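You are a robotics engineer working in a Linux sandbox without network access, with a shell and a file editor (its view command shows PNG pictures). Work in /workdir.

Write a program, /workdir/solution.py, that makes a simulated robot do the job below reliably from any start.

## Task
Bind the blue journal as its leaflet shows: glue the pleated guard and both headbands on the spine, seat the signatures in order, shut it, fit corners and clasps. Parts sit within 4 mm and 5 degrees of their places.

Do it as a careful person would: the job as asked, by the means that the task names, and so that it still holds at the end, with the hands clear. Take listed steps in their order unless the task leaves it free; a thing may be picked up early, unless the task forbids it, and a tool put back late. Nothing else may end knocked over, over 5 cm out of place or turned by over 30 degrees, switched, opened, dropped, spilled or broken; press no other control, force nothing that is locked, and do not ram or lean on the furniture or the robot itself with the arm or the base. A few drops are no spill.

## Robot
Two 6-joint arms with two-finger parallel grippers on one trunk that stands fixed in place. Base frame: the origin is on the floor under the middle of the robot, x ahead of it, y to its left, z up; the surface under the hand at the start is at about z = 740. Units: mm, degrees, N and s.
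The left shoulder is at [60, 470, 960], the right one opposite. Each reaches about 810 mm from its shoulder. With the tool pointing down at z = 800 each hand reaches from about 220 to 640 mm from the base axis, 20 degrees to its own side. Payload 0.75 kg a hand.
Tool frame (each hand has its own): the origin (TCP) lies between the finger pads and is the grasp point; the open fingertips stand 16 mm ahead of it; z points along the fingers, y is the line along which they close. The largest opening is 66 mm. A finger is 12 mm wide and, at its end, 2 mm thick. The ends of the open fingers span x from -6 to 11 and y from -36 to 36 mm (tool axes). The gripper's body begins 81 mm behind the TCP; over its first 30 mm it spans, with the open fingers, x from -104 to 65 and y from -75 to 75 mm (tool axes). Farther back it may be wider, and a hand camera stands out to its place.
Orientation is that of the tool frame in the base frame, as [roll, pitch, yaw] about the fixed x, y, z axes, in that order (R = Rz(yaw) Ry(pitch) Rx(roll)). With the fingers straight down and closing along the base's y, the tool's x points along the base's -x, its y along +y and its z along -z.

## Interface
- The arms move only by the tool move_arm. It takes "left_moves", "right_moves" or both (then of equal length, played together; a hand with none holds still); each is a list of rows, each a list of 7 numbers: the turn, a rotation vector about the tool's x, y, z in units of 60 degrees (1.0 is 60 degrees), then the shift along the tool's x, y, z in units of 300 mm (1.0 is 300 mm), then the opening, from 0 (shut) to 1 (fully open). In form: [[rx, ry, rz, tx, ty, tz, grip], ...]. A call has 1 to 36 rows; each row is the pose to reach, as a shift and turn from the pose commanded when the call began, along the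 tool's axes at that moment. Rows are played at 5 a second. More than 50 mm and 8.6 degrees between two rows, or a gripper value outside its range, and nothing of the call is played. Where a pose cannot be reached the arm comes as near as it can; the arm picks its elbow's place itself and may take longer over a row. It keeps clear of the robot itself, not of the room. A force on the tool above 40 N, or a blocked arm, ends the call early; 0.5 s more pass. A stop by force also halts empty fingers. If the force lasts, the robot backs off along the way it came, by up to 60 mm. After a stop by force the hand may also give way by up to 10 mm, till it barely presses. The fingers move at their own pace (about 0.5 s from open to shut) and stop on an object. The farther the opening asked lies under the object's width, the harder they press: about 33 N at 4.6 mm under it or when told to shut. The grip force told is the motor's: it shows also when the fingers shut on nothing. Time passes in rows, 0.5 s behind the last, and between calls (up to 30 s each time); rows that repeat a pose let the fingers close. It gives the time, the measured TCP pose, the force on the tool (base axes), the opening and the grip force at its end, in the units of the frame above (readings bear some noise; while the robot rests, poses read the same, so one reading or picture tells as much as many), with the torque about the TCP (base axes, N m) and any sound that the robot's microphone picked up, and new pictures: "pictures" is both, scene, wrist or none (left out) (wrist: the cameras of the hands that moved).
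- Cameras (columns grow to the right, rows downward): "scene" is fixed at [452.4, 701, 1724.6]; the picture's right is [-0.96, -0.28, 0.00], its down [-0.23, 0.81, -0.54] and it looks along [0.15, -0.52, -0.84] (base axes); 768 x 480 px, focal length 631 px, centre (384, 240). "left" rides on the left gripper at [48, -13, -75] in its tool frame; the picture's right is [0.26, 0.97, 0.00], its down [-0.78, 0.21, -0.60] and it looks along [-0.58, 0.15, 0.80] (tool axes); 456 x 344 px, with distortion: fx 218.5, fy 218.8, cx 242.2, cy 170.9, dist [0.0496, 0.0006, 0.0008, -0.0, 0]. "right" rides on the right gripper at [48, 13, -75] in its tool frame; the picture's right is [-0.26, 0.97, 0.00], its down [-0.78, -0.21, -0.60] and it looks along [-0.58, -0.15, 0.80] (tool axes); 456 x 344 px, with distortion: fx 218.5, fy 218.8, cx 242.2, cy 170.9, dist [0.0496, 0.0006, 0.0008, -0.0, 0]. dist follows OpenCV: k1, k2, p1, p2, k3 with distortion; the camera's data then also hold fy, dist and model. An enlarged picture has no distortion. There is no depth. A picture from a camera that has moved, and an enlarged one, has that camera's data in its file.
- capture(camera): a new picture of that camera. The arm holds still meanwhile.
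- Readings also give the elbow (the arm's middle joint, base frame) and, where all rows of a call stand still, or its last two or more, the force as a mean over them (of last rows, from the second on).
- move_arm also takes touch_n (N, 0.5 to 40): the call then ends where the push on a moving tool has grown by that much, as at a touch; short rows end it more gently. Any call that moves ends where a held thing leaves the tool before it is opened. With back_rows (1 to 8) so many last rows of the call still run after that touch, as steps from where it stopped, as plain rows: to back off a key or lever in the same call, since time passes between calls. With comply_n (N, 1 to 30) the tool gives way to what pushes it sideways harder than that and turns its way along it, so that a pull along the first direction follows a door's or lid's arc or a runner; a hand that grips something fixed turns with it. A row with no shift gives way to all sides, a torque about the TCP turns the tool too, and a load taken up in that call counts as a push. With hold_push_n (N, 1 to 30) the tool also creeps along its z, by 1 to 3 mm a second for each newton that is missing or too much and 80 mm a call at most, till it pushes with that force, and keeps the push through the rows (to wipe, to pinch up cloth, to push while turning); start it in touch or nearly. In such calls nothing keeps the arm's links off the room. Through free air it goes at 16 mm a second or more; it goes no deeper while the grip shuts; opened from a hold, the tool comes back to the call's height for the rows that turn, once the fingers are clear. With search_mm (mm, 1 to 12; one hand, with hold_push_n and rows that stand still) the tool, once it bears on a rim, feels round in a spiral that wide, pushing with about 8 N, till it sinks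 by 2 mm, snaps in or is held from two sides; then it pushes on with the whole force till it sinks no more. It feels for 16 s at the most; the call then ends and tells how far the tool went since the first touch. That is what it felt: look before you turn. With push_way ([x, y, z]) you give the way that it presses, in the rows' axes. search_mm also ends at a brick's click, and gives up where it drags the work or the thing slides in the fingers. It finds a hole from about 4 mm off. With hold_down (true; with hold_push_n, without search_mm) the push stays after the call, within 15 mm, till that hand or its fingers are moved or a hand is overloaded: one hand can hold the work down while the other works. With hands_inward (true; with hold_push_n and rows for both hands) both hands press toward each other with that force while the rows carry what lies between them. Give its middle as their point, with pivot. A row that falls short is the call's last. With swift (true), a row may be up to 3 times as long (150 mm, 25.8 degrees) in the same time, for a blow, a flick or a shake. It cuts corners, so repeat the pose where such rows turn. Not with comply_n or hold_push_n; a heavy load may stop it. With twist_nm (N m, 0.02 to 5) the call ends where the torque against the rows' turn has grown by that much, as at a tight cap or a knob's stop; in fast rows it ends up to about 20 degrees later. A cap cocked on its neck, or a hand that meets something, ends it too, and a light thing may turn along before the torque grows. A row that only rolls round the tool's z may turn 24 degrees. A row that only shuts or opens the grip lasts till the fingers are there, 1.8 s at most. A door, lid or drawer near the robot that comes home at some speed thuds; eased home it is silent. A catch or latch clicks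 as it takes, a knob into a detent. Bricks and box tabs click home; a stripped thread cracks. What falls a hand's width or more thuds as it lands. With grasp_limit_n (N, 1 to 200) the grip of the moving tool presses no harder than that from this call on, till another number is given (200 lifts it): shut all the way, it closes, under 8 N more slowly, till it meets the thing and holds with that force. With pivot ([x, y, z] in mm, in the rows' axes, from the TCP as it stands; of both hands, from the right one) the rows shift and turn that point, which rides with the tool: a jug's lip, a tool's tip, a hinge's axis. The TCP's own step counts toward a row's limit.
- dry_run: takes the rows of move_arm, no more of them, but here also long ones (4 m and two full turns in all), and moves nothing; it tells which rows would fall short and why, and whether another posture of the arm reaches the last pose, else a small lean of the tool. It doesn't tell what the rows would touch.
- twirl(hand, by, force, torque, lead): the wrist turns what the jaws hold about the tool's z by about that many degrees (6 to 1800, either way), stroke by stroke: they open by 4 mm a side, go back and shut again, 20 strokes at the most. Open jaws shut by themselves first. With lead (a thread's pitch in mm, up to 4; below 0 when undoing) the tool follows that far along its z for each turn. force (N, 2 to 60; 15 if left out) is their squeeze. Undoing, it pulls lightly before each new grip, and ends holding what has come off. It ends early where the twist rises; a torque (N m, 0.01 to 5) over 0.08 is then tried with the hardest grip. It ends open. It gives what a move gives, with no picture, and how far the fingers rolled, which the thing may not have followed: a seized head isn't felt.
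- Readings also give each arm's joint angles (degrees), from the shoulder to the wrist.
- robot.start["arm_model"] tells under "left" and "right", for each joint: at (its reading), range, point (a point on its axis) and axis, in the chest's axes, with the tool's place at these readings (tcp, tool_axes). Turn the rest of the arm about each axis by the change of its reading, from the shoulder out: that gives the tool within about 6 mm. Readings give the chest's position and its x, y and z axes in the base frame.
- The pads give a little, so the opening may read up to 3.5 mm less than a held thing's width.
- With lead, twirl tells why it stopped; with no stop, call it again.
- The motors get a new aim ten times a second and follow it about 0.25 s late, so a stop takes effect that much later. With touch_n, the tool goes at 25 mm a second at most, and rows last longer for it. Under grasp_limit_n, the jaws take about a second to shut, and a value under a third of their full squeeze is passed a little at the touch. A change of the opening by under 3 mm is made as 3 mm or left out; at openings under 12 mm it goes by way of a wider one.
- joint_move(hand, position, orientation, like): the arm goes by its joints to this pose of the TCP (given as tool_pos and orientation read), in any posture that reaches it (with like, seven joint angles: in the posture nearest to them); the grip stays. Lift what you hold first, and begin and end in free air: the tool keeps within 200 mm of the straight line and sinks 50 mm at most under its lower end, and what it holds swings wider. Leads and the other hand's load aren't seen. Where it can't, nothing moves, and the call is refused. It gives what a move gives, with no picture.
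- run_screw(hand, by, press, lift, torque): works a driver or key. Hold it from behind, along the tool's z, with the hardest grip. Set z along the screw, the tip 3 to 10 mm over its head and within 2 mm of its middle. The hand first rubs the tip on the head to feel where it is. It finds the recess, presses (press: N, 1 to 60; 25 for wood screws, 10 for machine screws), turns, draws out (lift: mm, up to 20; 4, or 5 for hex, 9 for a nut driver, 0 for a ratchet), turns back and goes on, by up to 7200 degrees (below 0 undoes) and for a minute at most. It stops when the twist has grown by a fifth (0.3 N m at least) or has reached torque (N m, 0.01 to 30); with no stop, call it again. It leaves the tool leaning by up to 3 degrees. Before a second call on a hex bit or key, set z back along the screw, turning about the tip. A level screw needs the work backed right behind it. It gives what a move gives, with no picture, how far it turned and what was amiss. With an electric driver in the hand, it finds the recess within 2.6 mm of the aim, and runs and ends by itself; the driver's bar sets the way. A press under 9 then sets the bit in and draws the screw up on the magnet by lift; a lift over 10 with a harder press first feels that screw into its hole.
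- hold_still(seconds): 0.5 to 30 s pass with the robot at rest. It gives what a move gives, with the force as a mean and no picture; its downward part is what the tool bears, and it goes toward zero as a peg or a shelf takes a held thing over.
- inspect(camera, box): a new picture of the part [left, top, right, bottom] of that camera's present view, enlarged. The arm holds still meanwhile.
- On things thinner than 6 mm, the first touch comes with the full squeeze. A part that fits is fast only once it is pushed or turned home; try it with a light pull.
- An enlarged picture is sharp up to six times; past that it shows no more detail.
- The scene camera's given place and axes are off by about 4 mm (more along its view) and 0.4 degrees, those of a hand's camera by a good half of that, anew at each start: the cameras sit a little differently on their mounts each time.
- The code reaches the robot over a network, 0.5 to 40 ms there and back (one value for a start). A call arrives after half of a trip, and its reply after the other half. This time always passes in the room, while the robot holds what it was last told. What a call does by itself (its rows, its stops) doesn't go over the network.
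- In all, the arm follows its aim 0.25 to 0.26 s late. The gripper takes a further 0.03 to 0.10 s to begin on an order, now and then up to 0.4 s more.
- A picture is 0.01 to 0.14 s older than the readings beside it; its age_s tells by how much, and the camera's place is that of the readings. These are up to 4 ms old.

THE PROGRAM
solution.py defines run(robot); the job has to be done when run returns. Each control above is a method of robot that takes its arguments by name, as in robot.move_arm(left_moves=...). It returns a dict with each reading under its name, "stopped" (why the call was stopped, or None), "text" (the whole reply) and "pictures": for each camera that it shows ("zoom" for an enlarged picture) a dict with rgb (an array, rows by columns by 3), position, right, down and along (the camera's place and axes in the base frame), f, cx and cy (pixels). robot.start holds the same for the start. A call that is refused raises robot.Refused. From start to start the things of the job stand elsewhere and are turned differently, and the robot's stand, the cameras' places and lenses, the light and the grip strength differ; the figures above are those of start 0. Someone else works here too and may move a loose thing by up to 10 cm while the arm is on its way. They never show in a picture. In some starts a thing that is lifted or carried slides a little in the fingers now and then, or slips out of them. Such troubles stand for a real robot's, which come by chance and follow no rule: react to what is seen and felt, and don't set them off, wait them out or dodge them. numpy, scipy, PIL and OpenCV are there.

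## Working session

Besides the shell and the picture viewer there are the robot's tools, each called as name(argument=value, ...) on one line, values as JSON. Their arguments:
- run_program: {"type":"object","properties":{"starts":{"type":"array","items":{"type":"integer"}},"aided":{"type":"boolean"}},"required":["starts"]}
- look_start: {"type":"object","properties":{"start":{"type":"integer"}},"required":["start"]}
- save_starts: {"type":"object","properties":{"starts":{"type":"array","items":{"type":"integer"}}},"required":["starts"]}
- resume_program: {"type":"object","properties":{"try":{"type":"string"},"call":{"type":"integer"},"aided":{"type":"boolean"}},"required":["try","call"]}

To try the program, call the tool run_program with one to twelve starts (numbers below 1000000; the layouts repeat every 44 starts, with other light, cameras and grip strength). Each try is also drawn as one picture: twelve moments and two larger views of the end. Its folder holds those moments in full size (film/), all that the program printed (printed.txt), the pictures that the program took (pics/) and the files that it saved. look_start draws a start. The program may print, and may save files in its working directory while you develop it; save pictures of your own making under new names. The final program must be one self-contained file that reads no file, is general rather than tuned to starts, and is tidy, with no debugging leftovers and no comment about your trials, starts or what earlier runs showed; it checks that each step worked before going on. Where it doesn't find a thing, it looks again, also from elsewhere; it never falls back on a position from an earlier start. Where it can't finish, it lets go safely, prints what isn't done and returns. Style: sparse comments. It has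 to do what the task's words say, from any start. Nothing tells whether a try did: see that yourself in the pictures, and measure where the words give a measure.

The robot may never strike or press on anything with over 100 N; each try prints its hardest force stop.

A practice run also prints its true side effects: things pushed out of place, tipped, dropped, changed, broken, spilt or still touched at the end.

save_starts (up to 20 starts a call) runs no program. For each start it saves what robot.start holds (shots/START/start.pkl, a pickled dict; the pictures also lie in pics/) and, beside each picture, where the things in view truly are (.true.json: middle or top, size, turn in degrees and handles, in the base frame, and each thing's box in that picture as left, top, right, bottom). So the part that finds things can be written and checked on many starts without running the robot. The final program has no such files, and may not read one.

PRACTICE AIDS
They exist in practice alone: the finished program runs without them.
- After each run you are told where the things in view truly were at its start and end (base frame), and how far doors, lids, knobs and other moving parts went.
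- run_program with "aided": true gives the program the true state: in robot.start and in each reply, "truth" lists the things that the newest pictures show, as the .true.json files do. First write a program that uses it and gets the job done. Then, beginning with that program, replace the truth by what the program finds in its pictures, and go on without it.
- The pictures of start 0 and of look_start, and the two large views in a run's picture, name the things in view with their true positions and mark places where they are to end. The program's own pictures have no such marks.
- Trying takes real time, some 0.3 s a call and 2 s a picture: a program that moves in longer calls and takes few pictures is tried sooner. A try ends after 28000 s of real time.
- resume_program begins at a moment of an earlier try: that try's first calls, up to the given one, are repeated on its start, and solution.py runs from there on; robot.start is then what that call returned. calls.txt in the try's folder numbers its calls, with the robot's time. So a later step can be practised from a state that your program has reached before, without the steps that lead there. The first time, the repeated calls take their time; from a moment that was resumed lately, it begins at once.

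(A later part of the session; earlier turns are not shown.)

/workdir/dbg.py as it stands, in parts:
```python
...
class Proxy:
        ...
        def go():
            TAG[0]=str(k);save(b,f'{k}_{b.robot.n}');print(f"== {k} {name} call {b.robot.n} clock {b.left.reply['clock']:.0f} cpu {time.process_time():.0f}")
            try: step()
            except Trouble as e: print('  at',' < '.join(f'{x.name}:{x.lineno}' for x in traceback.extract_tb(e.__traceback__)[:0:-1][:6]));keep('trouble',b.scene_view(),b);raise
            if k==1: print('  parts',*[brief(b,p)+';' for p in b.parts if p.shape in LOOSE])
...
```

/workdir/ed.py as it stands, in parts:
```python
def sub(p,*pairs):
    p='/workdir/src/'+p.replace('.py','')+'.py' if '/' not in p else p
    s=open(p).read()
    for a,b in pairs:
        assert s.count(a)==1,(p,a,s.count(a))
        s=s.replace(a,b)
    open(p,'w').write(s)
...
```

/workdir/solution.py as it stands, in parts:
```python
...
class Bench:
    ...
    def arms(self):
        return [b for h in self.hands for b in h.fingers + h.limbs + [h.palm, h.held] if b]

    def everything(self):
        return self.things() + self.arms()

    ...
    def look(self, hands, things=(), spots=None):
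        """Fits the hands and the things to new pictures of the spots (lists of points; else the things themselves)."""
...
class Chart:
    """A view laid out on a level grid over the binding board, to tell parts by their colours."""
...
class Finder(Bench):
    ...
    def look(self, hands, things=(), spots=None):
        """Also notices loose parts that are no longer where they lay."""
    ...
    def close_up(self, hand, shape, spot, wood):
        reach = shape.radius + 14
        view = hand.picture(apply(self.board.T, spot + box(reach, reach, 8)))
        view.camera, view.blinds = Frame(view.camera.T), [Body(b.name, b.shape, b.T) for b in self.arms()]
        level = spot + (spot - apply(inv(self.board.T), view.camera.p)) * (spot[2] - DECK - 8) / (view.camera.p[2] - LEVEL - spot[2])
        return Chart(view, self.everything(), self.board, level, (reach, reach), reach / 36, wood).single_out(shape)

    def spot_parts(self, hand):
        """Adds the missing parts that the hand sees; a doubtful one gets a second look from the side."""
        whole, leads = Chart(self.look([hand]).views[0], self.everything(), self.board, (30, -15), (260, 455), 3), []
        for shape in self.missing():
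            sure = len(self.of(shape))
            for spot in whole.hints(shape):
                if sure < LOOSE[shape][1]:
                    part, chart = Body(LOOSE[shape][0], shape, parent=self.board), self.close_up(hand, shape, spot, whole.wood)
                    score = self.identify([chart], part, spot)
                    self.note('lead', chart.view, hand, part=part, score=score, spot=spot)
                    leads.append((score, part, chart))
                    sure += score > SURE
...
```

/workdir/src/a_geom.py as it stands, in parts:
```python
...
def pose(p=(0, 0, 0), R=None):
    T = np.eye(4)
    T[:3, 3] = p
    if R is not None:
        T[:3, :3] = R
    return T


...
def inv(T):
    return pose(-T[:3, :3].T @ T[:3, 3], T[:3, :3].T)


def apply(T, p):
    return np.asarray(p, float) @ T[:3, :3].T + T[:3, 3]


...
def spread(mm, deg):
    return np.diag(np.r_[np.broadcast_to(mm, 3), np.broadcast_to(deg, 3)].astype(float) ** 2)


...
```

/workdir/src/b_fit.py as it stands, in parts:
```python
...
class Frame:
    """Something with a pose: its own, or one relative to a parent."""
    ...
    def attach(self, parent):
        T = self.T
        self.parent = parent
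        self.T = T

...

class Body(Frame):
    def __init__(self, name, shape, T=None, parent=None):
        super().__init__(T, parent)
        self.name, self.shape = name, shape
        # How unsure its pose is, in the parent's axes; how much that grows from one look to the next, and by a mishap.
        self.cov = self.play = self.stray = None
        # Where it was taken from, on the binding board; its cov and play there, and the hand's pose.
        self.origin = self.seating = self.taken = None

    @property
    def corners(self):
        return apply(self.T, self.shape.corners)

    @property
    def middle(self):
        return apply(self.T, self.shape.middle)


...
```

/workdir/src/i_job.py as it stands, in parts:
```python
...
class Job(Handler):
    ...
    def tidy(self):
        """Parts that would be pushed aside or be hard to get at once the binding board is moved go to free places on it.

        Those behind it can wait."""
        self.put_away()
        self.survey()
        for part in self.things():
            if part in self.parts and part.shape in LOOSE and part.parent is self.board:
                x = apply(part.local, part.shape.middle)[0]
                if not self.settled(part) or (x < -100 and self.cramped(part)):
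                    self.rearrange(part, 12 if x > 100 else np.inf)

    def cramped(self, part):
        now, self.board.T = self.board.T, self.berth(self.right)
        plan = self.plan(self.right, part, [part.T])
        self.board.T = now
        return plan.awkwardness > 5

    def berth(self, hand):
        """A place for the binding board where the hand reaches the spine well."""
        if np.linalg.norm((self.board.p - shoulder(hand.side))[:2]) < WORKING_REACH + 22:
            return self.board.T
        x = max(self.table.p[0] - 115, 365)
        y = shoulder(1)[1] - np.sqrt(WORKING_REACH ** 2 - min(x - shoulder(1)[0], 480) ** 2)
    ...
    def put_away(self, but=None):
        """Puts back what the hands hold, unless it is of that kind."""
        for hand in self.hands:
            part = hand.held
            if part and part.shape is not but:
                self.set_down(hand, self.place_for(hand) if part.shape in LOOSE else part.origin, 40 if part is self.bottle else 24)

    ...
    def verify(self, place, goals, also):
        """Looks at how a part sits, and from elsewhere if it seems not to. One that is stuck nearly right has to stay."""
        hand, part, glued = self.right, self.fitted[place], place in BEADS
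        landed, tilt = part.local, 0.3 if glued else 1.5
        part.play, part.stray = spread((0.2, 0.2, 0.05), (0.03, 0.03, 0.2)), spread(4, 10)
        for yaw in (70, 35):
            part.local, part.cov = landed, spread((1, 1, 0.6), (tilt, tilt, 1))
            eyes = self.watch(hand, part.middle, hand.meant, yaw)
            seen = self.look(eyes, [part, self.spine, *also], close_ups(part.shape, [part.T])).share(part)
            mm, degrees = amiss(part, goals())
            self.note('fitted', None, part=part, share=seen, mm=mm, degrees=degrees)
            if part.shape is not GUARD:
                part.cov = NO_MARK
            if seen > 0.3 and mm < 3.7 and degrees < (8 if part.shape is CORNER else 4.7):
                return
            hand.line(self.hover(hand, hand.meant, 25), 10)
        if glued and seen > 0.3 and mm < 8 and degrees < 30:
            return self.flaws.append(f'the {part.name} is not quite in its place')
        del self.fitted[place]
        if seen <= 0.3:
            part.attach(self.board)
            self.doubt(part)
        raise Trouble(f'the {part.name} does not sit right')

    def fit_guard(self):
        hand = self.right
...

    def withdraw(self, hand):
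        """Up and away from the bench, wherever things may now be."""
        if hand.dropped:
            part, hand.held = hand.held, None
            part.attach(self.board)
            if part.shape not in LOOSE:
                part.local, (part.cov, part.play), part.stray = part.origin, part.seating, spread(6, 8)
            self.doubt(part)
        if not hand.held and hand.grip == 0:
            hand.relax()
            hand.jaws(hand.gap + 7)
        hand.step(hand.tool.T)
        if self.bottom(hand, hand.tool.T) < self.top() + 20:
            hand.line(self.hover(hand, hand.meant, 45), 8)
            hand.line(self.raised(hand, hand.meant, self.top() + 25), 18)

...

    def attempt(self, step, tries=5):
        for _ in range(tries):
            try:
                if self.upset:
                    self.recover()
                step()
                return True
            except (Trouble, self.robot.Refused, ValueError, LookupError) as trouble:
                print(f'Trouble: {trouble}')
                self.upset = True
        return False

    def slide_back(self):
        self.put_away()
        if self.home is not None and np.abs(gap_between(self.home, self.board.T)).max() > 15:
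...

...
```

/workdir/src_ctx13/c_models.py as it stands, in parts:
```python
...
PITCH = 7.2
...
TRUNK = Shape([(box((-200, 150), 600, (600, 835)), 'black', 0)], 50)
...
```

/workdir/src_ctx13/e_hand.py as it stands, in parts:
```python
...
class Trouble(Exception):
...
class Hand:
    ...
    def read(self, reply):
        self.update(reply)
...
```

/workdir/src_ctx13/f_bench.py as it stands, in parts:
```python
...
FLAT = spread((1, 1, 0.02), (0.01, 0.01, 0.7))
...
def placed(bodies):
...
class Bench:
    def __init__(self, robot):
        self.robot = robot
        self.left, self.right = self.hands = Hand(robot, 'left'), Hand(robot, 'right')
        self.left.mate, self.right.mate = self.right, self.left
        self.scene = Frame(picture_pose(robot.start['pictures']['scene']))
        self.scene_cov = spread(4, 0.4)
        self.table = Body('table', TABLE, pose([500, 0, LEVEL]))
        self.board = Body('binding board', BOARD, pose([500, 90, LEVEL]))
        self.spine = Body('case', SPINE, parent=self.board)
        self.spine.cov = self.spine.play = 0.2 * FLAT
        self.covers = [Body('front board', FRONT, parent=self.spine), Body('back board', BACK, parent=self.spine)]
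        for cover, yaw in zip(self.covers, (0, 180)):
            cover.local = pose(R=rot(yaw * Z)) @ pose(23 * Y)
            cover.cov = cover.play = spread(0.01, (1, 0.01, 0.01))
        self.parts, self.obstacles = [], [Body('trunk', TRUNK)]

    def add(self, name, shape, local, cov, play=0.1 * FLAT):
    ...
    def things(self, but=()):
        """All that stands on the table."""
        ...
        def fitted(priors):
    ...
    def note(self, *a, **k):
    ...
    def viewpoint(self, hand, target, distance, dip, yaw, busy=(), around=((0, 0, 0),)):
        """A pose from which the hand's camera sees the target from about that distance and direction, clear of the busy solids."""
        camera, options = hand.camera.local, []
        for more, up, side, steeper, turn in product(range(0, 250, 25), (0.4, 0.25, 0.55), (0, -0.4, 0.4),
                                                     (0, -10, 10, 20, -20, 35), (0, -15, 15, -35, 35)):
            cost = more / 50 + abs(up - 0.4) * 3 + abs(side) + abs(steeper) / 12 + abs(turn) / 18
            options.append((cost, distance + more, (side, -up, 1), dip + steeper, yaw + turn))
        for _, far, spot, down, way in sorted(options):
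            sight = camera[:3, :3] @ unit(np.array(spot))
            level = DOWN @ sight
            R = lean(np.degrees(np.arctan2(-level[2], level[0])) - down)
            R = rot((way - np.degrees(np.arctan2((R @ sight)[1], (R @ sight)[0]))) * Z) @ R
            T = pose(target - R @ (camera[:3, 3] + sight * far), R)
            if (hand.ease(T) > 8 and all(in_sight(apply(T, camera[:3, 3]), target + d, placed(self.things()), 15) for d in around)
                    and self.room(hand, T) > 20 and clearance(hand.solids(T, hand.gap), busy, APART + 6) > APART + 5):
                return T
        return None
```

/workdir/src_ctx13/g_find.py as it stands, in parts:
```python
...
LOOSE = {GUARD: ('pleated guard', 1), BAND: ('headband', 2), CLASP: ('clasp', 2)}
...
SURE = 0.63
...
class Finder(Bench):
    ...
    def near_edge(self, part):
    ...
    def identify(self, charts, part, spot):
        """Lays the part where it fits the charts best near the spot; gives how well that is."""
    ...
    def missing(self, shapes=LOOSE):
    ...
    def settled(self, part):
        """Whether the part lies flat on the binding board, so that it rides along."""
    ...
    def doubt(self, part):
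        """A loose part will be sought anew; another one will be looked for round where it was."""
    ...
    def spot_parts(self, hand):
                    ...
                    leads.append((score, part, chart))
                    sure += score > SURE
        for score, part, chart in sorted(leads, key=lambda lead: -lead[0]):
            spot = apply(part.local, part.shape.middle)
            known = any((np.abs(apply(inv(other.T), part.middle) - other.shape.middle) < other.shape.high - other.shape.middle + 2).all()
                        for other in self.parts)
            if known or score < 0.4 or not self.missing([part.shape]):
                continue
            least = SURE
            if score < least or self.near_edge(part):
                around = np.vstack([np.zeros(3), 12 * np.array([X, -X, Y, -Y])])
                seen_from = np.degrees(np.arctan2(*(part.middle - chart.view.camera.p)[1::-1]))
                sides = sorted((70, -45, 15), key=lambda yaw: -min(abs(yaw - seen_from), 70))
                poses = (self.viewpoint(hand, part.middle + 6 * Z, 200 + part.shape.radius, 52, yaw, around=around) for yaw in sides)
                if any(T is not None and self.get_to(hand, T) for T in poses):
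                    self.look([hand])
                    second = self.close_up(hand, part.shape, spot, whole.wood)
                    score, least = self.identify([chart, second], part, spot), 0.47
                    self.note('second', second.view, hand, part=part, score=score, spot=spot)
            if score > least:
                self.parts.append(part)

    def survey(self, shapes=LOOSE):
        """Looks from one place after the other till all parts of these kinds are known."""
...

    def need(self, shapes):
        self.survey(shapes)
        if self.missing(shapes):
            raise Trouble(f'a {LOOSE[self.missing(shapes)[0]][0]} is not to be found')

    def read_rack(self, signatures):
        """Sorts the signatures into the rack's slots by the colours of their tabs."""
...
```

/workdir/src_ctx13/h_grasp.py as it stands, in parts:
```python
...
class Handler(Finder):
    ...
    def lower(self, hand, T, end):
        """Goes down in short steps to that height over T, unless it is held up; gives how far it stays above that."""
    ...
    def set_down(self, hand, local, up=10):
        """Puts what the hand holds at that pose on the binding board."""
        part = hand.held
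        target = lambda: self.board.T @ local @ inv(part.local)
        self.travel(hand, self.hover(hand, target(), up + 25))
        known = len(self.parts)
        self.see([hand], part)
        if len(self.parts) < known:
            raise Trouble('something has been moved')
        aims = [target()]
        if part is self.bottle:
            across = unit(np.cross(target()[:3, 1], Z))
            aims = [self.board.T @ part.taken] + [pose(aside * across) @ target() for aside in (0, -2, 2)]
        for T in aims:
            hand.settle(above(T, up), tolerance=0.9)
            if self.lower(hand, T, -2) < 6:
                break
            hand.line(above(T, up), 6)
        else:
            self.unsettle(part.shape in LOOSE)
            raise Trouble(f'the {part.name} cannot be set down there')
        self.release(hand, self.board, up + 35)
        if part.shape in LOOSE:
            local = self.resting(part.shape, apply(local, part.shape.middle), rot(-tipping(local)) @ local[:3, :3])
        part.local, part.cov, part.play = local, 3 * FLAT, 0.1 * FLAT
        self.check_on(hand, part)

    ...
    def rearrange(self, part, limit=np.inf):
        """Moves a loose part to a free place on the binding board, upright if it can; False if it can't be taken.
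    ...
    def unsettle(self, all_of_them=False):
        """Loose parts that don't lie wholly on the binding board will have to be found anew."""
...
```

```bash
cd /workdir && cat > e16.py <<'E'
from ed import *
sub('b_fit' if 'class Body' in open('/workdir/src/b_fit.py').read() else 'a_geom',
("""        self.origin = self.seating = self.taken = None
""","""        self.origin = self.seating = self.taken = None
        self.balked = 0
"""))
sub('h_grasp',
('''        """Puts what the hand holds at that pose on the binding board."""''',
 '''        """Puts what the hand holds at that pose on the binding board.

        A loose part that touches early again and again, with all the others in view, merely hangs askew and is let go."""'''),
("if self.lower(hand, T, -2) < 6:","if self.lower(hand, T, -2) < 6 + 4 * part.balked:"),
("""            self.unsettle(part.shape in LOOSE)
""","""            part.balked += part.shape in LOOSE
            self.unsettle(part.shape in LOOSE)
"""),
("""        part.local, part.cov, part.play = local, 3 * FLAT, 0.1 * FLAT
""","""        part.local, part.cov, part.play, part.balked = local, 3 * FLAT, 0.1 * FLAT, 0
"""))
sub('f_bench',
("""        camera, options = hand.camera.local, []
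""","""        camera, solids, options = hand.camera.local, placed(self.things() + [self.trunk]), []
"""),
("target + d, placed(self.things()), 15)","target + d, solids, 15)"),
("""        self.parts, self.obstacles = [], [Body('trunk', TRUNK)]
""","""        self.trunk = Body('trunk', TRUNK)
        self.parts, self.obstacles = [], [self.trunk]
"""))
sub('g_find',
("""            least = SURE
            if score < least or self.near_edge(part):
""","""            found, first = score > SURE, (part.local, part.cov, part.play)
            if not found or self.near_edge(part):
"""),
("""                    score, least = self.identify([chart, second], part, spot), 0.47
                    self.note('second', second.view, hand, part=part, score=score, spot=spot)
            if score > least:
                self.parts.append(part)
""","""                    again = self.identify([chart, second], part, spot)
                    self.note('second', second.view, hand, part=part, score=again, spot=spot)
                    found = again > 0.47 or score > SURE + 0.1
                    if again <= 0.47:
                        part.local, part.cov, part.play = first
            if found:
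                self.parts.append(part)
"""),
("""
    def need(self, shapes):
        self.survey(shapes)
        if self.missing(shapes):
            raise Trouble(f'a {LOOSE[self.missing(shapes)[0]][0]} is not to be found')
""",""))
sub('i_job',
("""        self.put_away()
        self.survey()
        for part in self.things():
            if part in self.parts and part.shape in LOOSE and part.parent is self.board:
                x = apply(part.local, part.shape.middle)[0]
                if not self.settled(part) or (x < -100 and self.cramped(part)):
                    self.rearrange(part, 12 if x > 100 else np.inf)
""","""        self.put_away()
        for _ in range(3):
            self.survey()
            parts = [part for part in self.things() if part.shape in LOOSE and part.parent is self.board]
            for part in parts:
                x = apply(part.local, part.shape.middle)[0]
                if part in self.parts and (not self.settled(part) or (x < -100 and self.cramped(part))):
                    self.rearrange(part, 12 if x > 100 else np.inf)
            if all(part in self.parts for part in parts):
                break

    def need(self, shapes):
        \"\"\"Makes sure that the loose parts of these kinds are known; they show best where the binding board stood at first.\"\"\"
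        self.survey(shapes)
        for shape in self.missing(shapes):
            self.slide_back()
            self.tidy()
            raise Trouble(f'a {LOOSE[shape][0]} was not to be found')
"""),
("""            part.attach(self.board)
            if part.shape not in LOOSE:
                part.local, (part.cov, part.play), part.stray = part.origin, part.seating, spread(6, 8)
            self.doubt(part)
""","""            self.fallen(part)
"""),
("""    def withdraw(self, hand):
""","""    def fallen(self, part):
        \"\"\"Where to look for a part that has slipped: where it came from; a signature that was over the guard, in the pleat below.\"\"\"
        part.attach(self.board)
        if part.shape not in LOOSE:
            place = part.origin
            if part in self.signatures and abs(apply(inv(self.spine.T), part.middle)[1]) < 4 * PITCH:
                guard, self.fitted[part] = self.fitted['guard'], part
                part.attach(guard)
                place = pose([0, PITCH * np.clip(round(apply(part.local, 5 * Z)[1] / PITCH), -2, 2), 4.3])
            part.local, (part.cov, part.play), part.stray = place, part.seating, spread(6, 8)
        self.doubt(part)

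    def withdraw(self, hand):
"""),
("def attempt(self, step, tries=5):","def attempt(self, step, tries=7):"))
E
python3 e16.py; grep -n "\.need(\|def need" src/*.py dbg.py; sed -n '/^class View/,/^class Edges/p' src/b_fit.py
```

```text
src/i_job.py:74:    def need(self, shapes):
src/i_job.py:110:            self.need({shape} & set(LOOSE))
src/i_job.py:135:        self.need(LOOSE)
class View:
    """A picture without distortion, taken from a camera frame."""

    def __init__(self, picture, camera):
        self.camera, self.f = camera, picture['f']
        self.centre = np.array([picture['cx'], picture['cy']]) - 0.5
        self.rgb = np.ascontiguousarray(picture['rgb'])
        self.size = np.array(self.rgb.shape[1::-1])
        self.smooth = cv2.GaussianBlur(self.rgb.astype(np.float32), (0, 0), 0.8)
        self.maps, self.blinds = {}, []

    def project(self, p):
        v = apply(inv(self.camera.T), p)
        return self.centre + self.f * v[..., :2] / np.maximum(v[..., 2:], 1e-3), v[..., 2]

    def rays(self, uv):
        xy = (np.asarray(uv, float) - self.centre) / self.f
        return unit(np.concatenate([xy, np.ones_like(xy[..., :1])], -1)) @ self.camera.R.T

    def inside(self, uv, margin=0):
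        return ((uv >= margin) & (uv <= self.size - 1 - margin)).all(-1)

    def sample(self, uv):
        uv = uv.astype(np.float32)
        return cv2.remap(self.smooth, uv[..., 0], uv[..., 1], cv2.INTER_LINEAR, borderMode=cv2.BORDER_REPLICATE)

    def cast(self, bodies, uv):
        rays, n = self.rays(uv), len(uv)
        depth, normal, stuff, owner = np.full(n, np.inf), np.zeros((n, 3)), np.full(n, -1), np.full(n, -1)
        for i, body in enumerate(bodies):
            T = body.T
            d, m, s = body.shape.cast(apply(inv(T), self.camera.p), rays @ T[:3, :3])
            hit = d < depth
            depth[hit], normal[hit], stuff[hit], owner[hit] = d[hit], m[hit] @ T[:3, :3].T, s[hit], i
        return depth, normal, stuff, owner

    def motion(self, p, body, frame):
        """How the picture of a body's points moves with a nudge of the frame."""
        sign = float(body.rides(frame)) - float(self.camera.rides(frame))
        if not sign:
            return np.zeros((len(p), 2, 6))
        R = self.camera.R
        v = (p - self.camera.p) @ R
        flow = (R.T[:2] - v[:, :2, None] / v[:, 2:, None] * R[:, 2]) * (self.f / v[:, 2, None, None])
        return sign * flow @ lever(p - frame.p)

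    def response(self, direction, change, blur):
        """A half-size map of how near each pixel is to an edge of that direction and change of tone."""
        if 'slope' not in self.maps:
            small = tone(cv2.resize(self.smooth, tuple(self.size // 2), interpolation=cv2.INTER_AREA))
            self.maps['slope'] = [cv2.Scharr(small, -1, a, 1 - a, scale=1 / 16) for a in (1, 0)]
        key = (direction, change)
        if key not in self.maps:
            gx, gy = self.maps['slope']
            c, s = np.float32(np.cos(direction * np.pi / 8)), np.float32(np.sin(direction * np.pi / 8))
            self.maps[key] = edge_score(c * gx + s * gy, c * gy - s * gx, unit(np.float32(change)) * 0.9)
        if key + (blur,) not in self.maps:
            wide = cv2.dilate(self.maps[key], np.ones((2 * (blur // 2) + 1,) * 2, np.uint8))
            self.maps[key + (blur,)] = cv2.GaussianBlur(wide, (0, 0), 0.4 + blur / 2)
        return self.maps[key + (blur,)]


def edge_score(across, along, change):
    """0 to 1 for gradients of tone; change is the expected direction, as long as it is certain."""
    a2, b2 = np.einsum('...i,...i', across, across), np.einsum('...i,...i', along, along)
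    a = np.sqrt(a2) + 1e-6
    sure = np.sqrt(np.einsum('...i,...i', change, change)) + 1e-6
    agree = np.clip(np.einsum('...i,...i', across, change) / (a * sure) * 1.2 + 0.25, 0, 1)
    return (a2 / (a2 + 0.015) * (a2 / (a2 + 2 * b2 + 1e-6)) * (1 - sure + sure * agree)).astype(np.float32)


class Edges:
```

```bash
cd /workdir && cat > e17.py <<'E'
from ed import *
sub('g_find',
("""        view.camera, view.blinds = Frame(view.camera.T), [Body(b.name, b.shape, b.T) for b in self.arms()]
""","""        view.camera, view.blinds = Frame(view.camera.T), [Body(b.name, b.shape, b.T) for b in self.arms() + [self.trunk]]
"""),
("return Chart(view, self.everything(), self.board, level,","return Chart(view, self.things() + view.blinds, self.board, level,"),
("""        whole, leads = Chart(self.look([hand]).views[0], self.everything(), self.board, (30, -15), (260, 455), 3), []
""","""        view, leads = self.look([hand]).views[0], []
        whole = Chart(view, self.everything() + [self.trunk], self.board, (30, -15), (260, 455), 3)
"""))
E
python3 e17.py; sed -n 228,262p src/b_fit.py; cat final.py; python3 final.py; python3 -m pyflakes solution.py 2>&1 | head; wc solution.py
```

```text
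        uv, z = view.project(p)
        i = np.flatnonzero((z > 20) & view.inside(uv, margin))
        step = view.project(p[i] + shape.dirs[i] @ T[:3, :3].T)[0] - uv[i]
        length = np.linalg.norm(step, axis=1) + 1e-6
        self.spacing = max(3.0, length.sum() / (4 * most))
        keep = shape.order[i] % np.maximum(np.round(self.spacing / length), 1) == 0
        i, normal = i[keep], unit(step[keep])[:, ::-1] * [1, -1]
        far = np.linalg.norm(p[i] - view.camera.p, axis=1)
        keep = view.cast([body], uv[i])[0] > far - 0.25
        i, normal, far = i[keep], normal[keep], far[keep]
        bodies = [body] + [b for b in world if b is not body] + view.blinds
        hits = view.cast(bodies, np.vstack([uv[i] - 1.3 * normal, uv[i] + 1.3 * normal]))
        depth, faces, stuff, owner = (a.reshape((2, len(i)) + a.shape[1:]) for a in hits)
        depth = np.minimum(depth, 1e4)
        crease = np.einsum('ij,ij->i', faces[0], faces[1]) < 0.8
        jump = np.abs(depth[0] - depth[1]) > 3 + 12 * far / view.f
        differs = stuff[0] != stuff[1]
        hidden = ((owner > 0) & (depth < far - 0.5 - 3 * far / view.f)).any(0)
        keep = (crease | jump | differs) & ~hidden & (owner == 0).any(0)
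        tones = STUFF_TONE[stuff] + np.log(0.62 + 0.38 * np.maximum(faces[..., 2], -0.3))[..., None] * X
        change = np.where((stuff >= 0).all(0)[:, None], tones[1] - tones[0], 0)
        black = stuff == STUFF.index('black')
        shiny = (stuff == STUFF.index('brass')).any(0) & ~black.any(0)
        change[shiny, 0] *= 0.2
        change[black[0] ^ black[1]] = np.where(black[0], 2.0, -2.0)[black[0] ^ black[1], None] * X
        size = np.linalg.norm(change, axis=1, keepdims=True)
        keep &= ~black.all(0)
        i = i[keep]
        self.local, self.normal = shape.pts[i], normal[keep]
        self.change = (unit(change) * np.clip((size - 0.3) / 0.4, 0, np.where(shiny, 0.5, 0.95)[:, None]))[keep].astype(np.float32)
        self.weight = shape.weight[i] * np.where(differs, 1, 0.5)[keep]
        self.telling = self.weight * (0.3 + np.linalg.norm(self.change, axis=1))
        self.n, self.kinds = len(i), None

    def points(self):
"""src/*.py without the logging hooks -> solution.py"""
import ast,glob,re,collections
s=''.join(open(f).read() for f in sorted(glob.glob('/workdir/src/[a-y]_*.py')))
s=s.replace("    def note(self, *a, **k):\n        pass\n\n","").replace("        for v in views:\n            self.note('look'","        self.note('look'")
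s=''.join(l for l in s.splitlines(True) if not l.lstrip().startswith('self.note('))
assert 'note' not in s
open('/workdir/solution.py','w').write(s)
t=ast.parse(s);used=collections.Counter()
for n in ast.walk(t):
    if isinstance(n,ast.Name) and isinstance(n.ctx,ast.Load): used[n.id]+=1
    if isinstance(n,ast.Attribute) and isinstance(n.ctx,ast.Load): used[n.attr]+=1
for n in ast.walk(t):
    if isinstance(n,(ast.FunctionDef,ast.ClassDef)) and not used[n.name] and n.name[:2]!='__' and n.name!='run': print('unused def',n.name)
    if isinstance(n,ast.Attribute) and isinstance(n.ctx,ast.Store) and not used[n.attr]: print('unused attr',n.attr,n.lineno)
    if isinstance(n,ast.alias) and not used[n.asname or n.name]: print('unused import',n.name)
    if isinstance(n,ast.FunctionDef):
        loads={m.id for m in ast.walk(n) if isinstance(m,ast.Name) and isinstance(m.ctx,ast.Load)}
        for v in {m.id for m in ast.walk(n) if isinstance(m,ast.Name) and isinstance(m.ctx,ast.Store)}|{a.arg for a in n.args.args}:
            if v not in loads and v not in('_','self'): print('unused local',v,'in',n.name)
for n in t.body:
    if isinstance(n,ast.Assign):
        for m in ast.walk(n.targets[0]):
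            if isinstance(m,ast.Name) and not used[m.id]: print('unused global',m.id)
print(len(s.splitlines()),'lines, longest',max(map(len,s.splitlines())))
2287 lines, longest 148
python3.13: No module named pyflakes
  2287  14745 116592 solution.py
```

run_program(starts=[165,87,80,1000])

```text
start 165: the program ran to its end; ended at 1726 s after 1116 calls; force stops 0; side effects: none; picture: runs/066_start165/film.png
truly, at the start (base frame, mm): pleated guard middle [310.0, 111.0, 757.0], turned -15.0 degrees; striped headband middle [581.0, -146.0, 754.0], turned 44.0 degrees; red tabbed signature middle [442.0, 439.0, 800.0], turned -90.0 degrees; yellow tabbed signature middle [442.0, 363.0, 800.0], turned -90.0 degrees; green tabbed signature middle [442.0, 515.0, 800.0], turned -90.0 degrees; blue tabbed signature middle [442.0, 401.0, 800.0], turned -90.0 degrees; purple tabbed signature middle [442.0, 477.0, 800.0], turned -90.0 degrees; brass corner middle [391.0, -120.0, 776.0], turned -90.0 degrees; brass corner middle [323.0, -120.0, 776.0], turned 90.0 degrees; brass corner middle [391.0, -180.0, 776.0], turned -90.0 degrees; brass corner middle [323.0, -180.0, 776.0], turned 90.0 degrees; brass clasp middle [357.0, -35.0, 760.0], turned -86.0 degrees; brass clasp middle [307.0, -35.0, 760.0], turned -95.0 degrees; case back board middle [452.0, 86.0, 772.0], turned to -0.0 degrees (shut 90.0, open 0.0); nozzle glue bottle middle [517.0, -170.0, 813.0], turned -90.0 degrees; blue journal case middle [452.0, 165.0, 772.0], turned -90.0 degrees
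truly, at the end (base frame, mm): pleated guard middle [337.0, -79.0, 800.0], turned 90.0 degrees; striped headband middle [468.0, -163.0, 756.0], turned -49.0 degrees; striped headband middle [593.0, -158.0, 744.0], turned 64.0 degrees; red tabbed signature middle [444.0, 436.0, 800.0], turned -90.0 degrees; yellow tabbed signature middle [445.0, 360.0, 800.0], turned -90.0 degrees; green tabbed signature middle [444.0, 511.0, 800.0], turned -90.0 degrees; blue tabbed signature middle [444.0, 398.0, 800.0], turned -90.0 degrees; purple tabbed signature middle [444.0, 473.0, 800.0], turned -90.0 degrees; brass corner middle [395.0, -121.0, 776.0], turned -90.0 degrees; brass corner middle [397.0, -181.0, 776.0], turned -90.0 degrees; brass corner middle [327.0, -181.0, 776.0], turned 90.0 degrees; brass clasp middle [360.0, -36.0, 760.0], turned -86.0 degrees; brass clasp middle [311.0, -36.0, 760.0], turned -95.0 degrees; case front board middle [455.0, 243.0, 772.0], turned to -0.0 degrees (shut 90.0, open 0.0); nozzle glue bottle middle [521.0, -171.0, 813.0], turned -90.0 degrees; blue journal case middle [455.0, 164.0, 772.0], turned -90.0 degrees
truly, parts that move: case back board turns from 90 (shut) to 0 (open) degrees: -0 at the start, -0 to -0 on the way, -0 at the end; case front board turns from 90 (shut) to 0 (open) degrees: -0 at the start, -0 to -0 on the way, -0 at the end
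Trouble: something has been moved
Trouble: the binding board is not where it was
Trouble: the binding board is not where it was
Trouble: a pleated guard was not to be found
Trouble: a pleated guard was not to be found
Trouble: a pleated guard was not to be found
Trouble: a pleated guard was not to be found
Trouble: a pleated guard was not to be found
Not done: laying out guard and headbands; the pleated guard; a headband; a headband; the red signature; the yellow signature; the green signature; the blue signature; the purple signature; shutting the front board; shutting the back board; squaring the boards; a clasp; a clasp; a corner; a corner; a corner; a corner; the last squaring of the boards

start 87: the program ran to its end; ended at 2068 s after 1733 calls; force stops 0; side effects: none; picture: runs/066_start87/film.png
truly, at the start (base frame, mm): pleated guard middle [295.0, 152.0, 757.0], turned -164.0 degrees; striped headband middle [585.0, -141.0, 748.0], turned -77.0 degrees; striped headband middle [513.0, -100.0, 756.0], turned -17.0 degrees; red tabbed signature middle [442.0, 439.0, 800.0], turned -90.0 degrees; yellow tabbed signature middle [442.0, 363.0, 800.0], turned -90.0 degrees; green tabbed signature middle [442.0, 515.0, 800.0], turned -90.0 degrees; blue tabbed signature middle [442.0, 401.0, 800.0], turned -90.0 degrees; purple tabbed signature middle [442.0, 477.0, 800.0], turned -90.0 degrees; brass corner middle [392.0, -120.0, 776.0], turned -90.0 degrees; brass corner middle [323.0, -120.0, 776.0], turned 90.0 degrees; brass corner middle [392.0, -180.0, 776.0], turned -90.0 degrees; brass corner middle [323.0, -180.0, 776.0], turned 90.0 degrees; brass clasp middle [440.0, -35.0, 760.0], turned 111.0 degrees; brass clasp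 middle [567.0, -54.0, 756.0], turned -148.0 degrees; case back board middle [452.0, 86.0, 772.0], turned to -0.0 degrees (shut 90.0, open 0.0); nozzle glue bottle middle [517.0, -170.0, 813.0], turned -90.0 degrees
truly, at the end (base frame, mm): striped headband middle [372.0, 165.0, 782.0], turned -89.0 degrees; striped headband middle [535.0, 170.0, 782.0], turned 91.0 degrees; red tabbed signature middle [454.0, 180.0, 829.0], turned -89.0 degrees; yellow tabbed signature middle [453.0, 173.0, 829.0], turned -89.0 degrees; green tabbed signature middle [453.0, 166.0, 829.0], turned -89.0 degrees; blue tabbed signature middle [453.0, 158.0, 829.0], turned -89.0 degrees; purple tabbed signature middle [454.0, 151.0, 829.0], turned -89.0 degrees; brass corner middle [377.0, 189.0, 874.0], turned 91.0 degrees; brass corner middle [528.0, 193.0, 874.0], turned -89.0 degrees; brass corner middle [529.0, 144.0, 874.0], turned -88.0 degrees; brass corner middle [378.0, 140.0, 874.0], turned 92.0 degrees; brass clasp middle [485.0, 168.0, 879.0], turned -88.0 degrees; brass clasp middle [422.0, 167.0, 879.0], turned 91.0 degrees; case front board middle [453.0, 191.0, 830.0], turned to 90.0 degrees (shut 90.0, open 0.0); case back board middle [454.0, 142.0, 830.0], turned to 90.6 degrees (shut 90.0, open 0.0); nozzle glue bottle middle [518.0, -170.0, 813.0], turned -90.0 degrees
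truly, parts that move: case back board turns from 90 (shut) to 0 (open) degrees: -0 at the start, -0 to 91 on the way, 90.6 at the end; case front board turns from 90 (shut) to 0 (open) degrees: -0 at the start, -0 to 90.9 on the way, 90 at the end
Trouble: the pleated guard cannot be set down there
Trouble: the pleated guard cannot be set down there
Trouble: the corner does not sit right
Trouble: the corner does not sit right
The journal is bound.

start 80: the program ran to its end; ended at 1530 s after 1269 calls; force stops 0; side effects: none; picture: runs/066_start80/film.png
truly, at the start (base frame, mm): pleated guard middle [527.0, -120.0, 757.0], turned -88.0 degrees; striped headband middle [514.0, -264.0, 756.0], turned -107.0 degrees; striped headband middle [326.0, -291.0, 752.0], turned 176.0 degrees; red tabbed signature middle [492.0, 339.0, 800.0], turned -90.0 degrees; yellow tabbed signature middle [492.0, 263.0, 800.0], turned -90.0 degrees; green tabbed signature middle [492.0, 415.0, 800.0], turned -90.0 degrees; blue tabbed signature middle [492.0, 301.0, 800.0], turned -90.0 degrees; purple tabbed signature middle [492.0, 377.0, 800.0], turned -90.0 degrees; brass corner middle [442.0, -220.0, 776.0], turned -90.0 degrees; brass corner middle [373.0, -220.0, 776.0], turned 90.0 degrees; brass corner middle [442.0, -280.0, 776.0], turned -90.0 degrees; brass corner middle [373.0, -280.0, 776.0], turned 90.0 degrees; brass clasp middle [407.0, -135.0, 760.0], turned -86.0 degrees; brass clasp middle [357.0, -135.0, 760.0], turned -95.0 degrees; case back board middle [502.0, -14.0, 772.0], turned to -0.0 degrees (shut 90.0, open 0.0); case front board middle [502.0, 144.0, 772.0], turned to -0.0 degrees (shut 90.0, open 0.0)
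truly, at the end (base frame, mm): pleated guard middle [503.0, 64.0, 783.0], turned -89.0 degrees; striped headband middle [420.0, 63.0, 782.0], turned 91.0 degrees; red tabbed signature middle [502.0, 79.0, 829.0], turned -89.0 degrees; yellow tabbed signature middle [502.0, 72.0, 829.0], turned -89.0 degrees; green tabbed signature middle [503.0, 66.0, 829.0], turned -89.0 degrees; blue tabbed signature middle [502.0, 60.0, 829.0], turned -89.0 degrees; purple tabbed signature middle [503.0, 50.0, 829.0], turned -89.0 degrees; brass corner middle [426.0, 87.0, 874.0], turned 91.0 degrees; brass corner middle [576.0, 91.0, 874.0], turned -89.0 degrees; brass corner middle [577.0, 41.0, 874.0], turned -88.0 degrees; brass corner middle [426.0, 38.0, 874.0], turned 91.0 degrees; brass clasp middle [470.0, 64.0, 879.0], turned 91.0 degrees; brass clasp middle [535.0, 66.0, 879.0], turned 92.0 degrees; nozzle glue bottle middle [569.0, -271.0, 813.0], turned -90.0 degrees; case front board middle [501.0, 89.0, 830.0], turned to 90.0 degrees (shut 90.0, open 0.0); case back board middle [502.0, 40.0, 830.0], turned to 90.1 degrees (shut 90.0, open 0.0)
truly, parts that move: case back board turns from 90 (shut) to 0 (open) degrees: -0 at the start, -0 to 91.3 on the way, 90.1 at the end; case front board turns from 90 (shut) to 0 (open) degrees: -0 at the start, -0 to 90.1 on the way, 90 at the end
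Trouble: the yellow signature slipped from the fingers
The journal is bound.

start 1000: the program ran to its end; ended at 1512 s after 1276 calls; force stops 0; side effects: none; picture: runs/066_start1000/film.png
truly, at the start (base frame, mm): pleated guard middle [477.0, -20.0, 757.0], turned -88.0 degrees; striped headband middle [408.0, -156.0, 756.0], turned 9.0 degrees; striped headband middle [507.0, -116.0, 756.0], turned 45.0 degrees; red tabbed signature middle [442.0, 439.0, 800.0], turned -90.0 degrees; yellow tabbed signature middle [442.0, 363.0, 800.0], turned -90.0 degrees; green tabbed signature middle [442.0, 515.0, 800.0], turned -90.0 degrees; blue tabbed signature middle [442.0, 401.0, 800.0], turned -90.0 degrees; purple tabbed signature middle [442.0, 477.0, 800.0], turned -90.0 degrees; brass corner middle [392.0, -120.0, 776.0], turned -90.0 degrees; brass corner middle [323.0, -120.0, 776.0], turned 90.0 degrees; brass corner middle [392.0, -180.0, 776.0], turned -90.0 degrees; brass corner middle [323.0, -180.0, 776.0], turned 90.0 degrees; brass clasp middle [357.0, -35.0, 760.0], turned -86.0 degrees; brass clasp middle [300.0, -33.0, 756.0], turned -173.0 degrees; nozzle glue bottle middle [517.0, -170.0, 813.0], turned -90.0 degrees; case back board middle [452.0, 86.0, 772.0], turned to -0.0 degrees (shut 90.0, open 0.0)
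truly, at the end (base frame, mm): pleated guard middle [451.0, 163.0, 783.0], turned -88.0 degrees; red tabbed signature middle [449.0, 179.0, 829.0], turned -88.0 degrees; yellow tabbed signature middle [450.0, 171.0, 829.0], turned -88.0 degrees; green tabbed signature middle [450.0, 164.0, 829.0], turned -88.0 degrees; blue tabbed signature middle [450.0, 158.0, 829.0], turned -88.0 degrees; purple tabbed signature middle [451.0, 151.0, 829.0], turned -88.0 degrees; brass corner middle [374.0, 185.0, 874.0], turned 92.0 degrees; brass corner middle [524.0, 191.0, 874.0], turned -88.0 degrees; brass corner middle [527.0, 142.0, 874.0], turned -88.0 degrees; brass corner middle [376.0, 136.0, 874.0], turned 93.0 degrees; brass clasp middle [482.0, 164.0, 879.0], turned 92.0 degrees; brass clasp middle [418.0, 163.0, 879.0], turned 92.0 degrees; case front board middle [449.0, 188.0, 830.0], turned to 90.0 degrees (shut 90.0, open 0.0); case back board middle [451.0, 139.0, 830.0], turned to 90.1 degrees (shut 90.0, open 0.0); blue journal case middle [450.0, 163.0, 772.0], turned -88.0 degrees; nozzle glue bottle middle [518.0, -171.0, 813.0], turned -90.0 degrees
truly, parts that move: case back board turns from 90 (shut) to 0 (open) degrees: -0 at the start, -0 to 90.5 on the way, 90.1 at the end; case front board turns from 90 (shut) to 0 (open) degrees: -0 at the start, -0 to 90.8 on the way, 90 at the end
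The journal is bound.
```

```bash
cd /workdir; cp solution.py solution_066.py; rm -rf src_ctx14; cp -r src src_ctx14; ls runs/066_start165 | head; wc -l runs/066_start165/calls.txt; grep -vE 'inspect' runs/066_start165/calls.txt | sed -n 1,140p | cut -c1-110 | awk 'NR%1==0' | tail -110 | head -5
```

```text
calls.txt
film
film.png
pics
printed.txt
solution.py
1116 runs/066_start165/calls.txt
63 87.2 s move_arm
64 88.9 s move_arm
65 92.1 s move_arm
66 94.8 s move_arm
69 96.1 s joint_move
```

View /workdir/runs/066_start165/film.png

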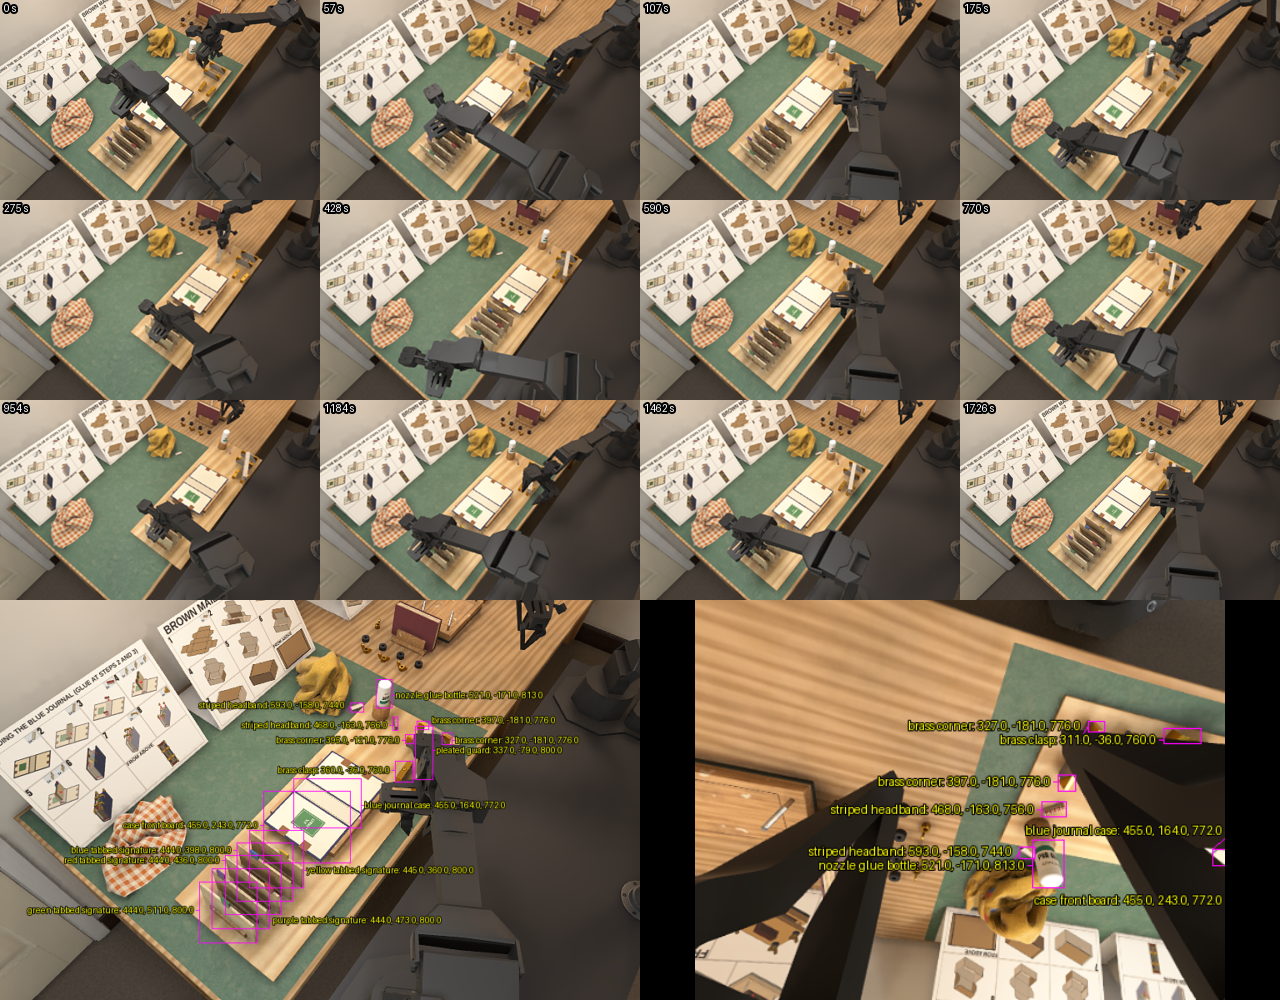

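```bash
cd /workdir && sed -n 1,200p dbg.py | cut -c1-260 | head -110; ls runs/065_start165 | head -30
```

```text
import pickle, time, io, traceback, os
np.set_printoptions(precision=2,suppress=True,linewidth=190)
DOWNS=[];LOG=[];TAG=['0'];_f=open('log.txt','w');_print=print
def print(*a):
    _print(*a,file=_f,flush=True)
    if str(a[0]).startswith(('Not done','The journal')): _print(*a)
def jpg(rgb,q=93): return cv2.imencode('.jpg',rgb,[1,q])[1]
def overlay(v,edges):
    im=cv2.resize(v.rgb,None,fx=1.5,fy=1.5,interpolation=cv2.INTER_CUBIC) if v.size[0]<600 else v.rgb.copy();S=im.shape[1]/v.size[0]
    for e in edges:
        if e.view is v:
            for (a,b),w in zip(v.project(e.points())[0],e.match(1.0)[1]): cv2.circle(im,(int(((a+.5)*S-.5)*16),int(((b+.5)*S-.5)*16)),16,(0,255,0) if w>.5 else (255,0,255),-1,cv2.LINE_AA,4)
    return im
def keep(name,v,b,edges=None,**k):
    LOG.append(dict(name=f'{len(LOG)}:{TAG[0]}:{name}',pic=dict(jpg=jpg(v.rgb),f=v.f,cx=v.centre[0]+.5,cy=v.centre[1]+.5),cam=v.camera.T.copy(),shown=jpg(overlay(v,edges),80) if edges else None,world=[(x.name,x.T.copy()) for x in b.everything()],**k))
def dump(): pickle.dump(LOG,open('log.pkl','wb'))
def f6(d): return '['+' '.join(f'{a:.1f}' for a in d)+']'
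def fmt(x): return x if isinstance(x,str) else f6(x) if np.ndim(x) else f'{x:.2f}'
def brief(b,p):
    T=inv(b.board.T)@p.T
    return f"{p.name} {f6(apply(T,p.shape.middle))} y{np.degrees(np.arctan2(T[1,1],T[0,1]))%180:.0f} T{np.degrees(np.arccos(min(T[2,2],1))):.0f}"
def _note(self,kind,v,hand=None,**k):
    if kind=='locate':
        if k['share']<.62 or np.abs(k['d'][:3]).max()>5: print('  loc',len(LOG),hand.name,round(k['share'],2),int(k['n']),f6(k['d']))
        if k['share']<=.5: keep('lost',v,self)
    elif kind=='down':
        h=self.left;m=k['miss']
        if h.held in self.signatures:
            c=min(([w*73,0,0] for w in(1,-1)),key=lambda c:apply(h.meant@h.held.local,c)[2]);m=np.r_[m[0],apply(h.held.T,c)-apply(h.meant@h.held.local,c)]
        DOWNS.append(m)
    elif kind=='look':
        keep(kind,v,self,k['fit'].edges)
        if k['last']: print(f'  look{len(LOG)-1}',round(k['fit'].share(),2),*[f"| {f.name} {k['fit'].share(f):.2f} {f6(gap_between(f.local,k['was'][f]))}" if isinstance(f,Body) else '| tool '+f6(gap_between(f.T,T)) for f,(T,c) in k['priors'].items()])
    elif kind in('lead','second'):
        es=outline([v],[k['part']],self.things());[e.measure(4) for e in es];keep(kind,v,self,es,spot=k['spot']);print(' ',kind,len(LOG)-1,f"{k['score']:.2f}",f6(k['spot'][:2]),brief(self,k['part']))
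    else:
        p=k.pop('part',None)
        if DOWNS: print('  down',*['%.0f:%.1f,%.1f,%.1f'%tuple(d) for d in DOWNS]);DOWNS.clear()
        if p:
            k['what']=p.name.split()[-1]
            near=[t for t in LATEST if p.name.split()[-1] in t['name'] and np.linalg.norm(t['centre']-p.middle)<25]
            if near:
                t=min(near,key=lambda t:np.linalg.norm(t['centre']-p.middle));k['est']=f"{f6(p.middle)}{f6(rotvec(p.R@rot(-heading(p.T)*Z))[:2])}";k['true']=f"{f6(t['centre'])}y{t['yaw']:.0f}T{t['tilt']}"
        print(' ',kind,*[f'{a}={fmt(x)}' for a,x in k.items()],*(['true',[TRUE[n]['now'] for n in sorted(TRUE)[::-1]]] if TRUE and int(TAG[0])>10 and kind in('cover','square','fitted') else []))
        if v is not None: keep(kind,v,self)
Bench.note=_note
def alltruth(robot):
    out=[]
    for c in('scene','left','right'):
        for t in robot.capture(camera=c).get('truth',[]):
            if not any(t['name']==u['name'] and np.abs(np.subtract(t['centre'],u['centre'])).max()<2 for u in out): out.append(t)
    return out
TRUE={};LATEST=[];DRAG=[0];_drag=Job.drag
def _dragging(b,g):
    DRAG[0]=1
    try: _drag(b,g)
    finally: DRAG[0]=0;TRUE.clear()
Job.drag=_dragging
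_jaws=Hand.jaws
def _jw(h,gap,**o):
    T=h.tool.T;was=h.grip;r=_jaws(h,gap,**o)
    if was==0: print('  opened',f6(gap_between(h.tool.T,T)))
    return r
Hand.jaws=_jw
class Proxy:
    def __init__(s,robot,n=0): s.r=robot;s.n=n;s.start=robot.start;s.Refused=robot.Refused
    def __getattr__(s,k):
        f=getattr(s.r,k)
        def g(**a):
            try: out=f(**a)
            except s.Refused as e: print('  >> REFUSED',k,str(e)[:200]);raise
            s.n+=1
            if out.get('truth'): LATEST[:]=out['truth']
            for t in out.get('truth',[]):
                if 'pivot' in t:
                    o=TRUE.get(t['name']);TRUE[t['name']]=t
                    if o and t['name']=='case front board' and np.abs(np.subtract(o['pivot'],t['pivot'])).max()>4 and not DRAG[0]: print('  >> CASE MOVED',s.n,k,o['pivot'],t['pivot'])
            extra=[x for x in out['text'].split('\n') if x and not x.startswith(('left','right','chest','clock','picture','zoom','stops so far'))] if k in('move_arm','joint_move','hold_still') else []
            if extra or out.get('stopped'): print('  >>',s.n,k,out.get('stopped') or '',' / '.join(extra)[:200])
            return out
        return g
def _shapes():
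    d={k:v for k,v in globals().items() if isinstance(v,Shape)};d.update({'s'+k:v for k,v in SIGNATURES.items()});d.update(f0=FINGERS[0],f1=FINGERS[1]);return d
def save(b,name,**extra):
    names={id(v):k for k,v in _shapes().items()};names[id(b.robot)]='robot';f=io.BytesIO()
    class P(pickle.Pickler):
        def persistent_id(s,o):
            if isinstance(o,type) and o.__name__ in globals() and globals()[o.__name__] is o and o.__module__==Frame.__module__: return 'class:'+o.__name__
            return names.get(id(o))
    st={k:v for k,v in b.robot.start.items() if k!='truth'};st['pictures']={c:{**p,'rgb':np.zeros(p['rgb'].shape[:2]+(0,))} for c,p in st['pictures'].items()}
    for h in b.hands: h.reply={k:v for k,v in h.reply.items() if k not in('pictures','truth')}
    P(f).dump((b.__dict__,st,b.robot.n,extra));open(f'ck_{name}.pkl','wb').write(f.getvalue())
def load(robot,path):
    p=Proxy(robot);d=_shapes();d['robot']=p
    class U(pickle.Unpickler):
        def persistent_load(s,k): return globals()[k[6:]] if k.startswith('class:') else d[k]
    b=object.__new__(Job);b.__dict__,p.start,p.n,extra=U(open('/workdir/runs/'+path,'rb')).load();b.left.read(robot.start) if 'left_tool_pos' in robot.start else 0;return b
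_steps=Job.steps;FIRST=[0];LAST=[99]
def _logged(b):
    def wrap(k,name,step):
        def go():
            TAG[0]=str(k);save(b,f'{k}_{b.robot.n}');print(f"== {k} {name} call {b.robot.n} clock {b.left.reply['clock']:.0f} cpu {time.process_time():.0f}")
            try: step()
            except Trouble as e: print('  at',' < '.join(f'{x.name}:{x.lineno}' for x in traceback.extract_tb(e.__traceback__)[:0:-1][:6]));keep('trouble',b.scene_view(),b);raise
            if k==1: print('  parts',*[brief(b,p)+';' for p in b.parts if p.shape in LOOSE])
        return go
    return [(n,wrap(k,n,s)) for k,(n,s) in enumerate(_steps(b))][FIRST[0]:LAST[0]+1]
Job.steps=_logged
calls.txt
ck_0_0.pkl
ck_1_19.pkl
ck_2_168.pkl
ck_2_235.pkl
ck_2_306.pkl
ck_2_374.pkl
ck_2_443.pkl
film
film.png
log.pkl
log.txt
pics
printed.txt
solution.py
truth.pkl
```

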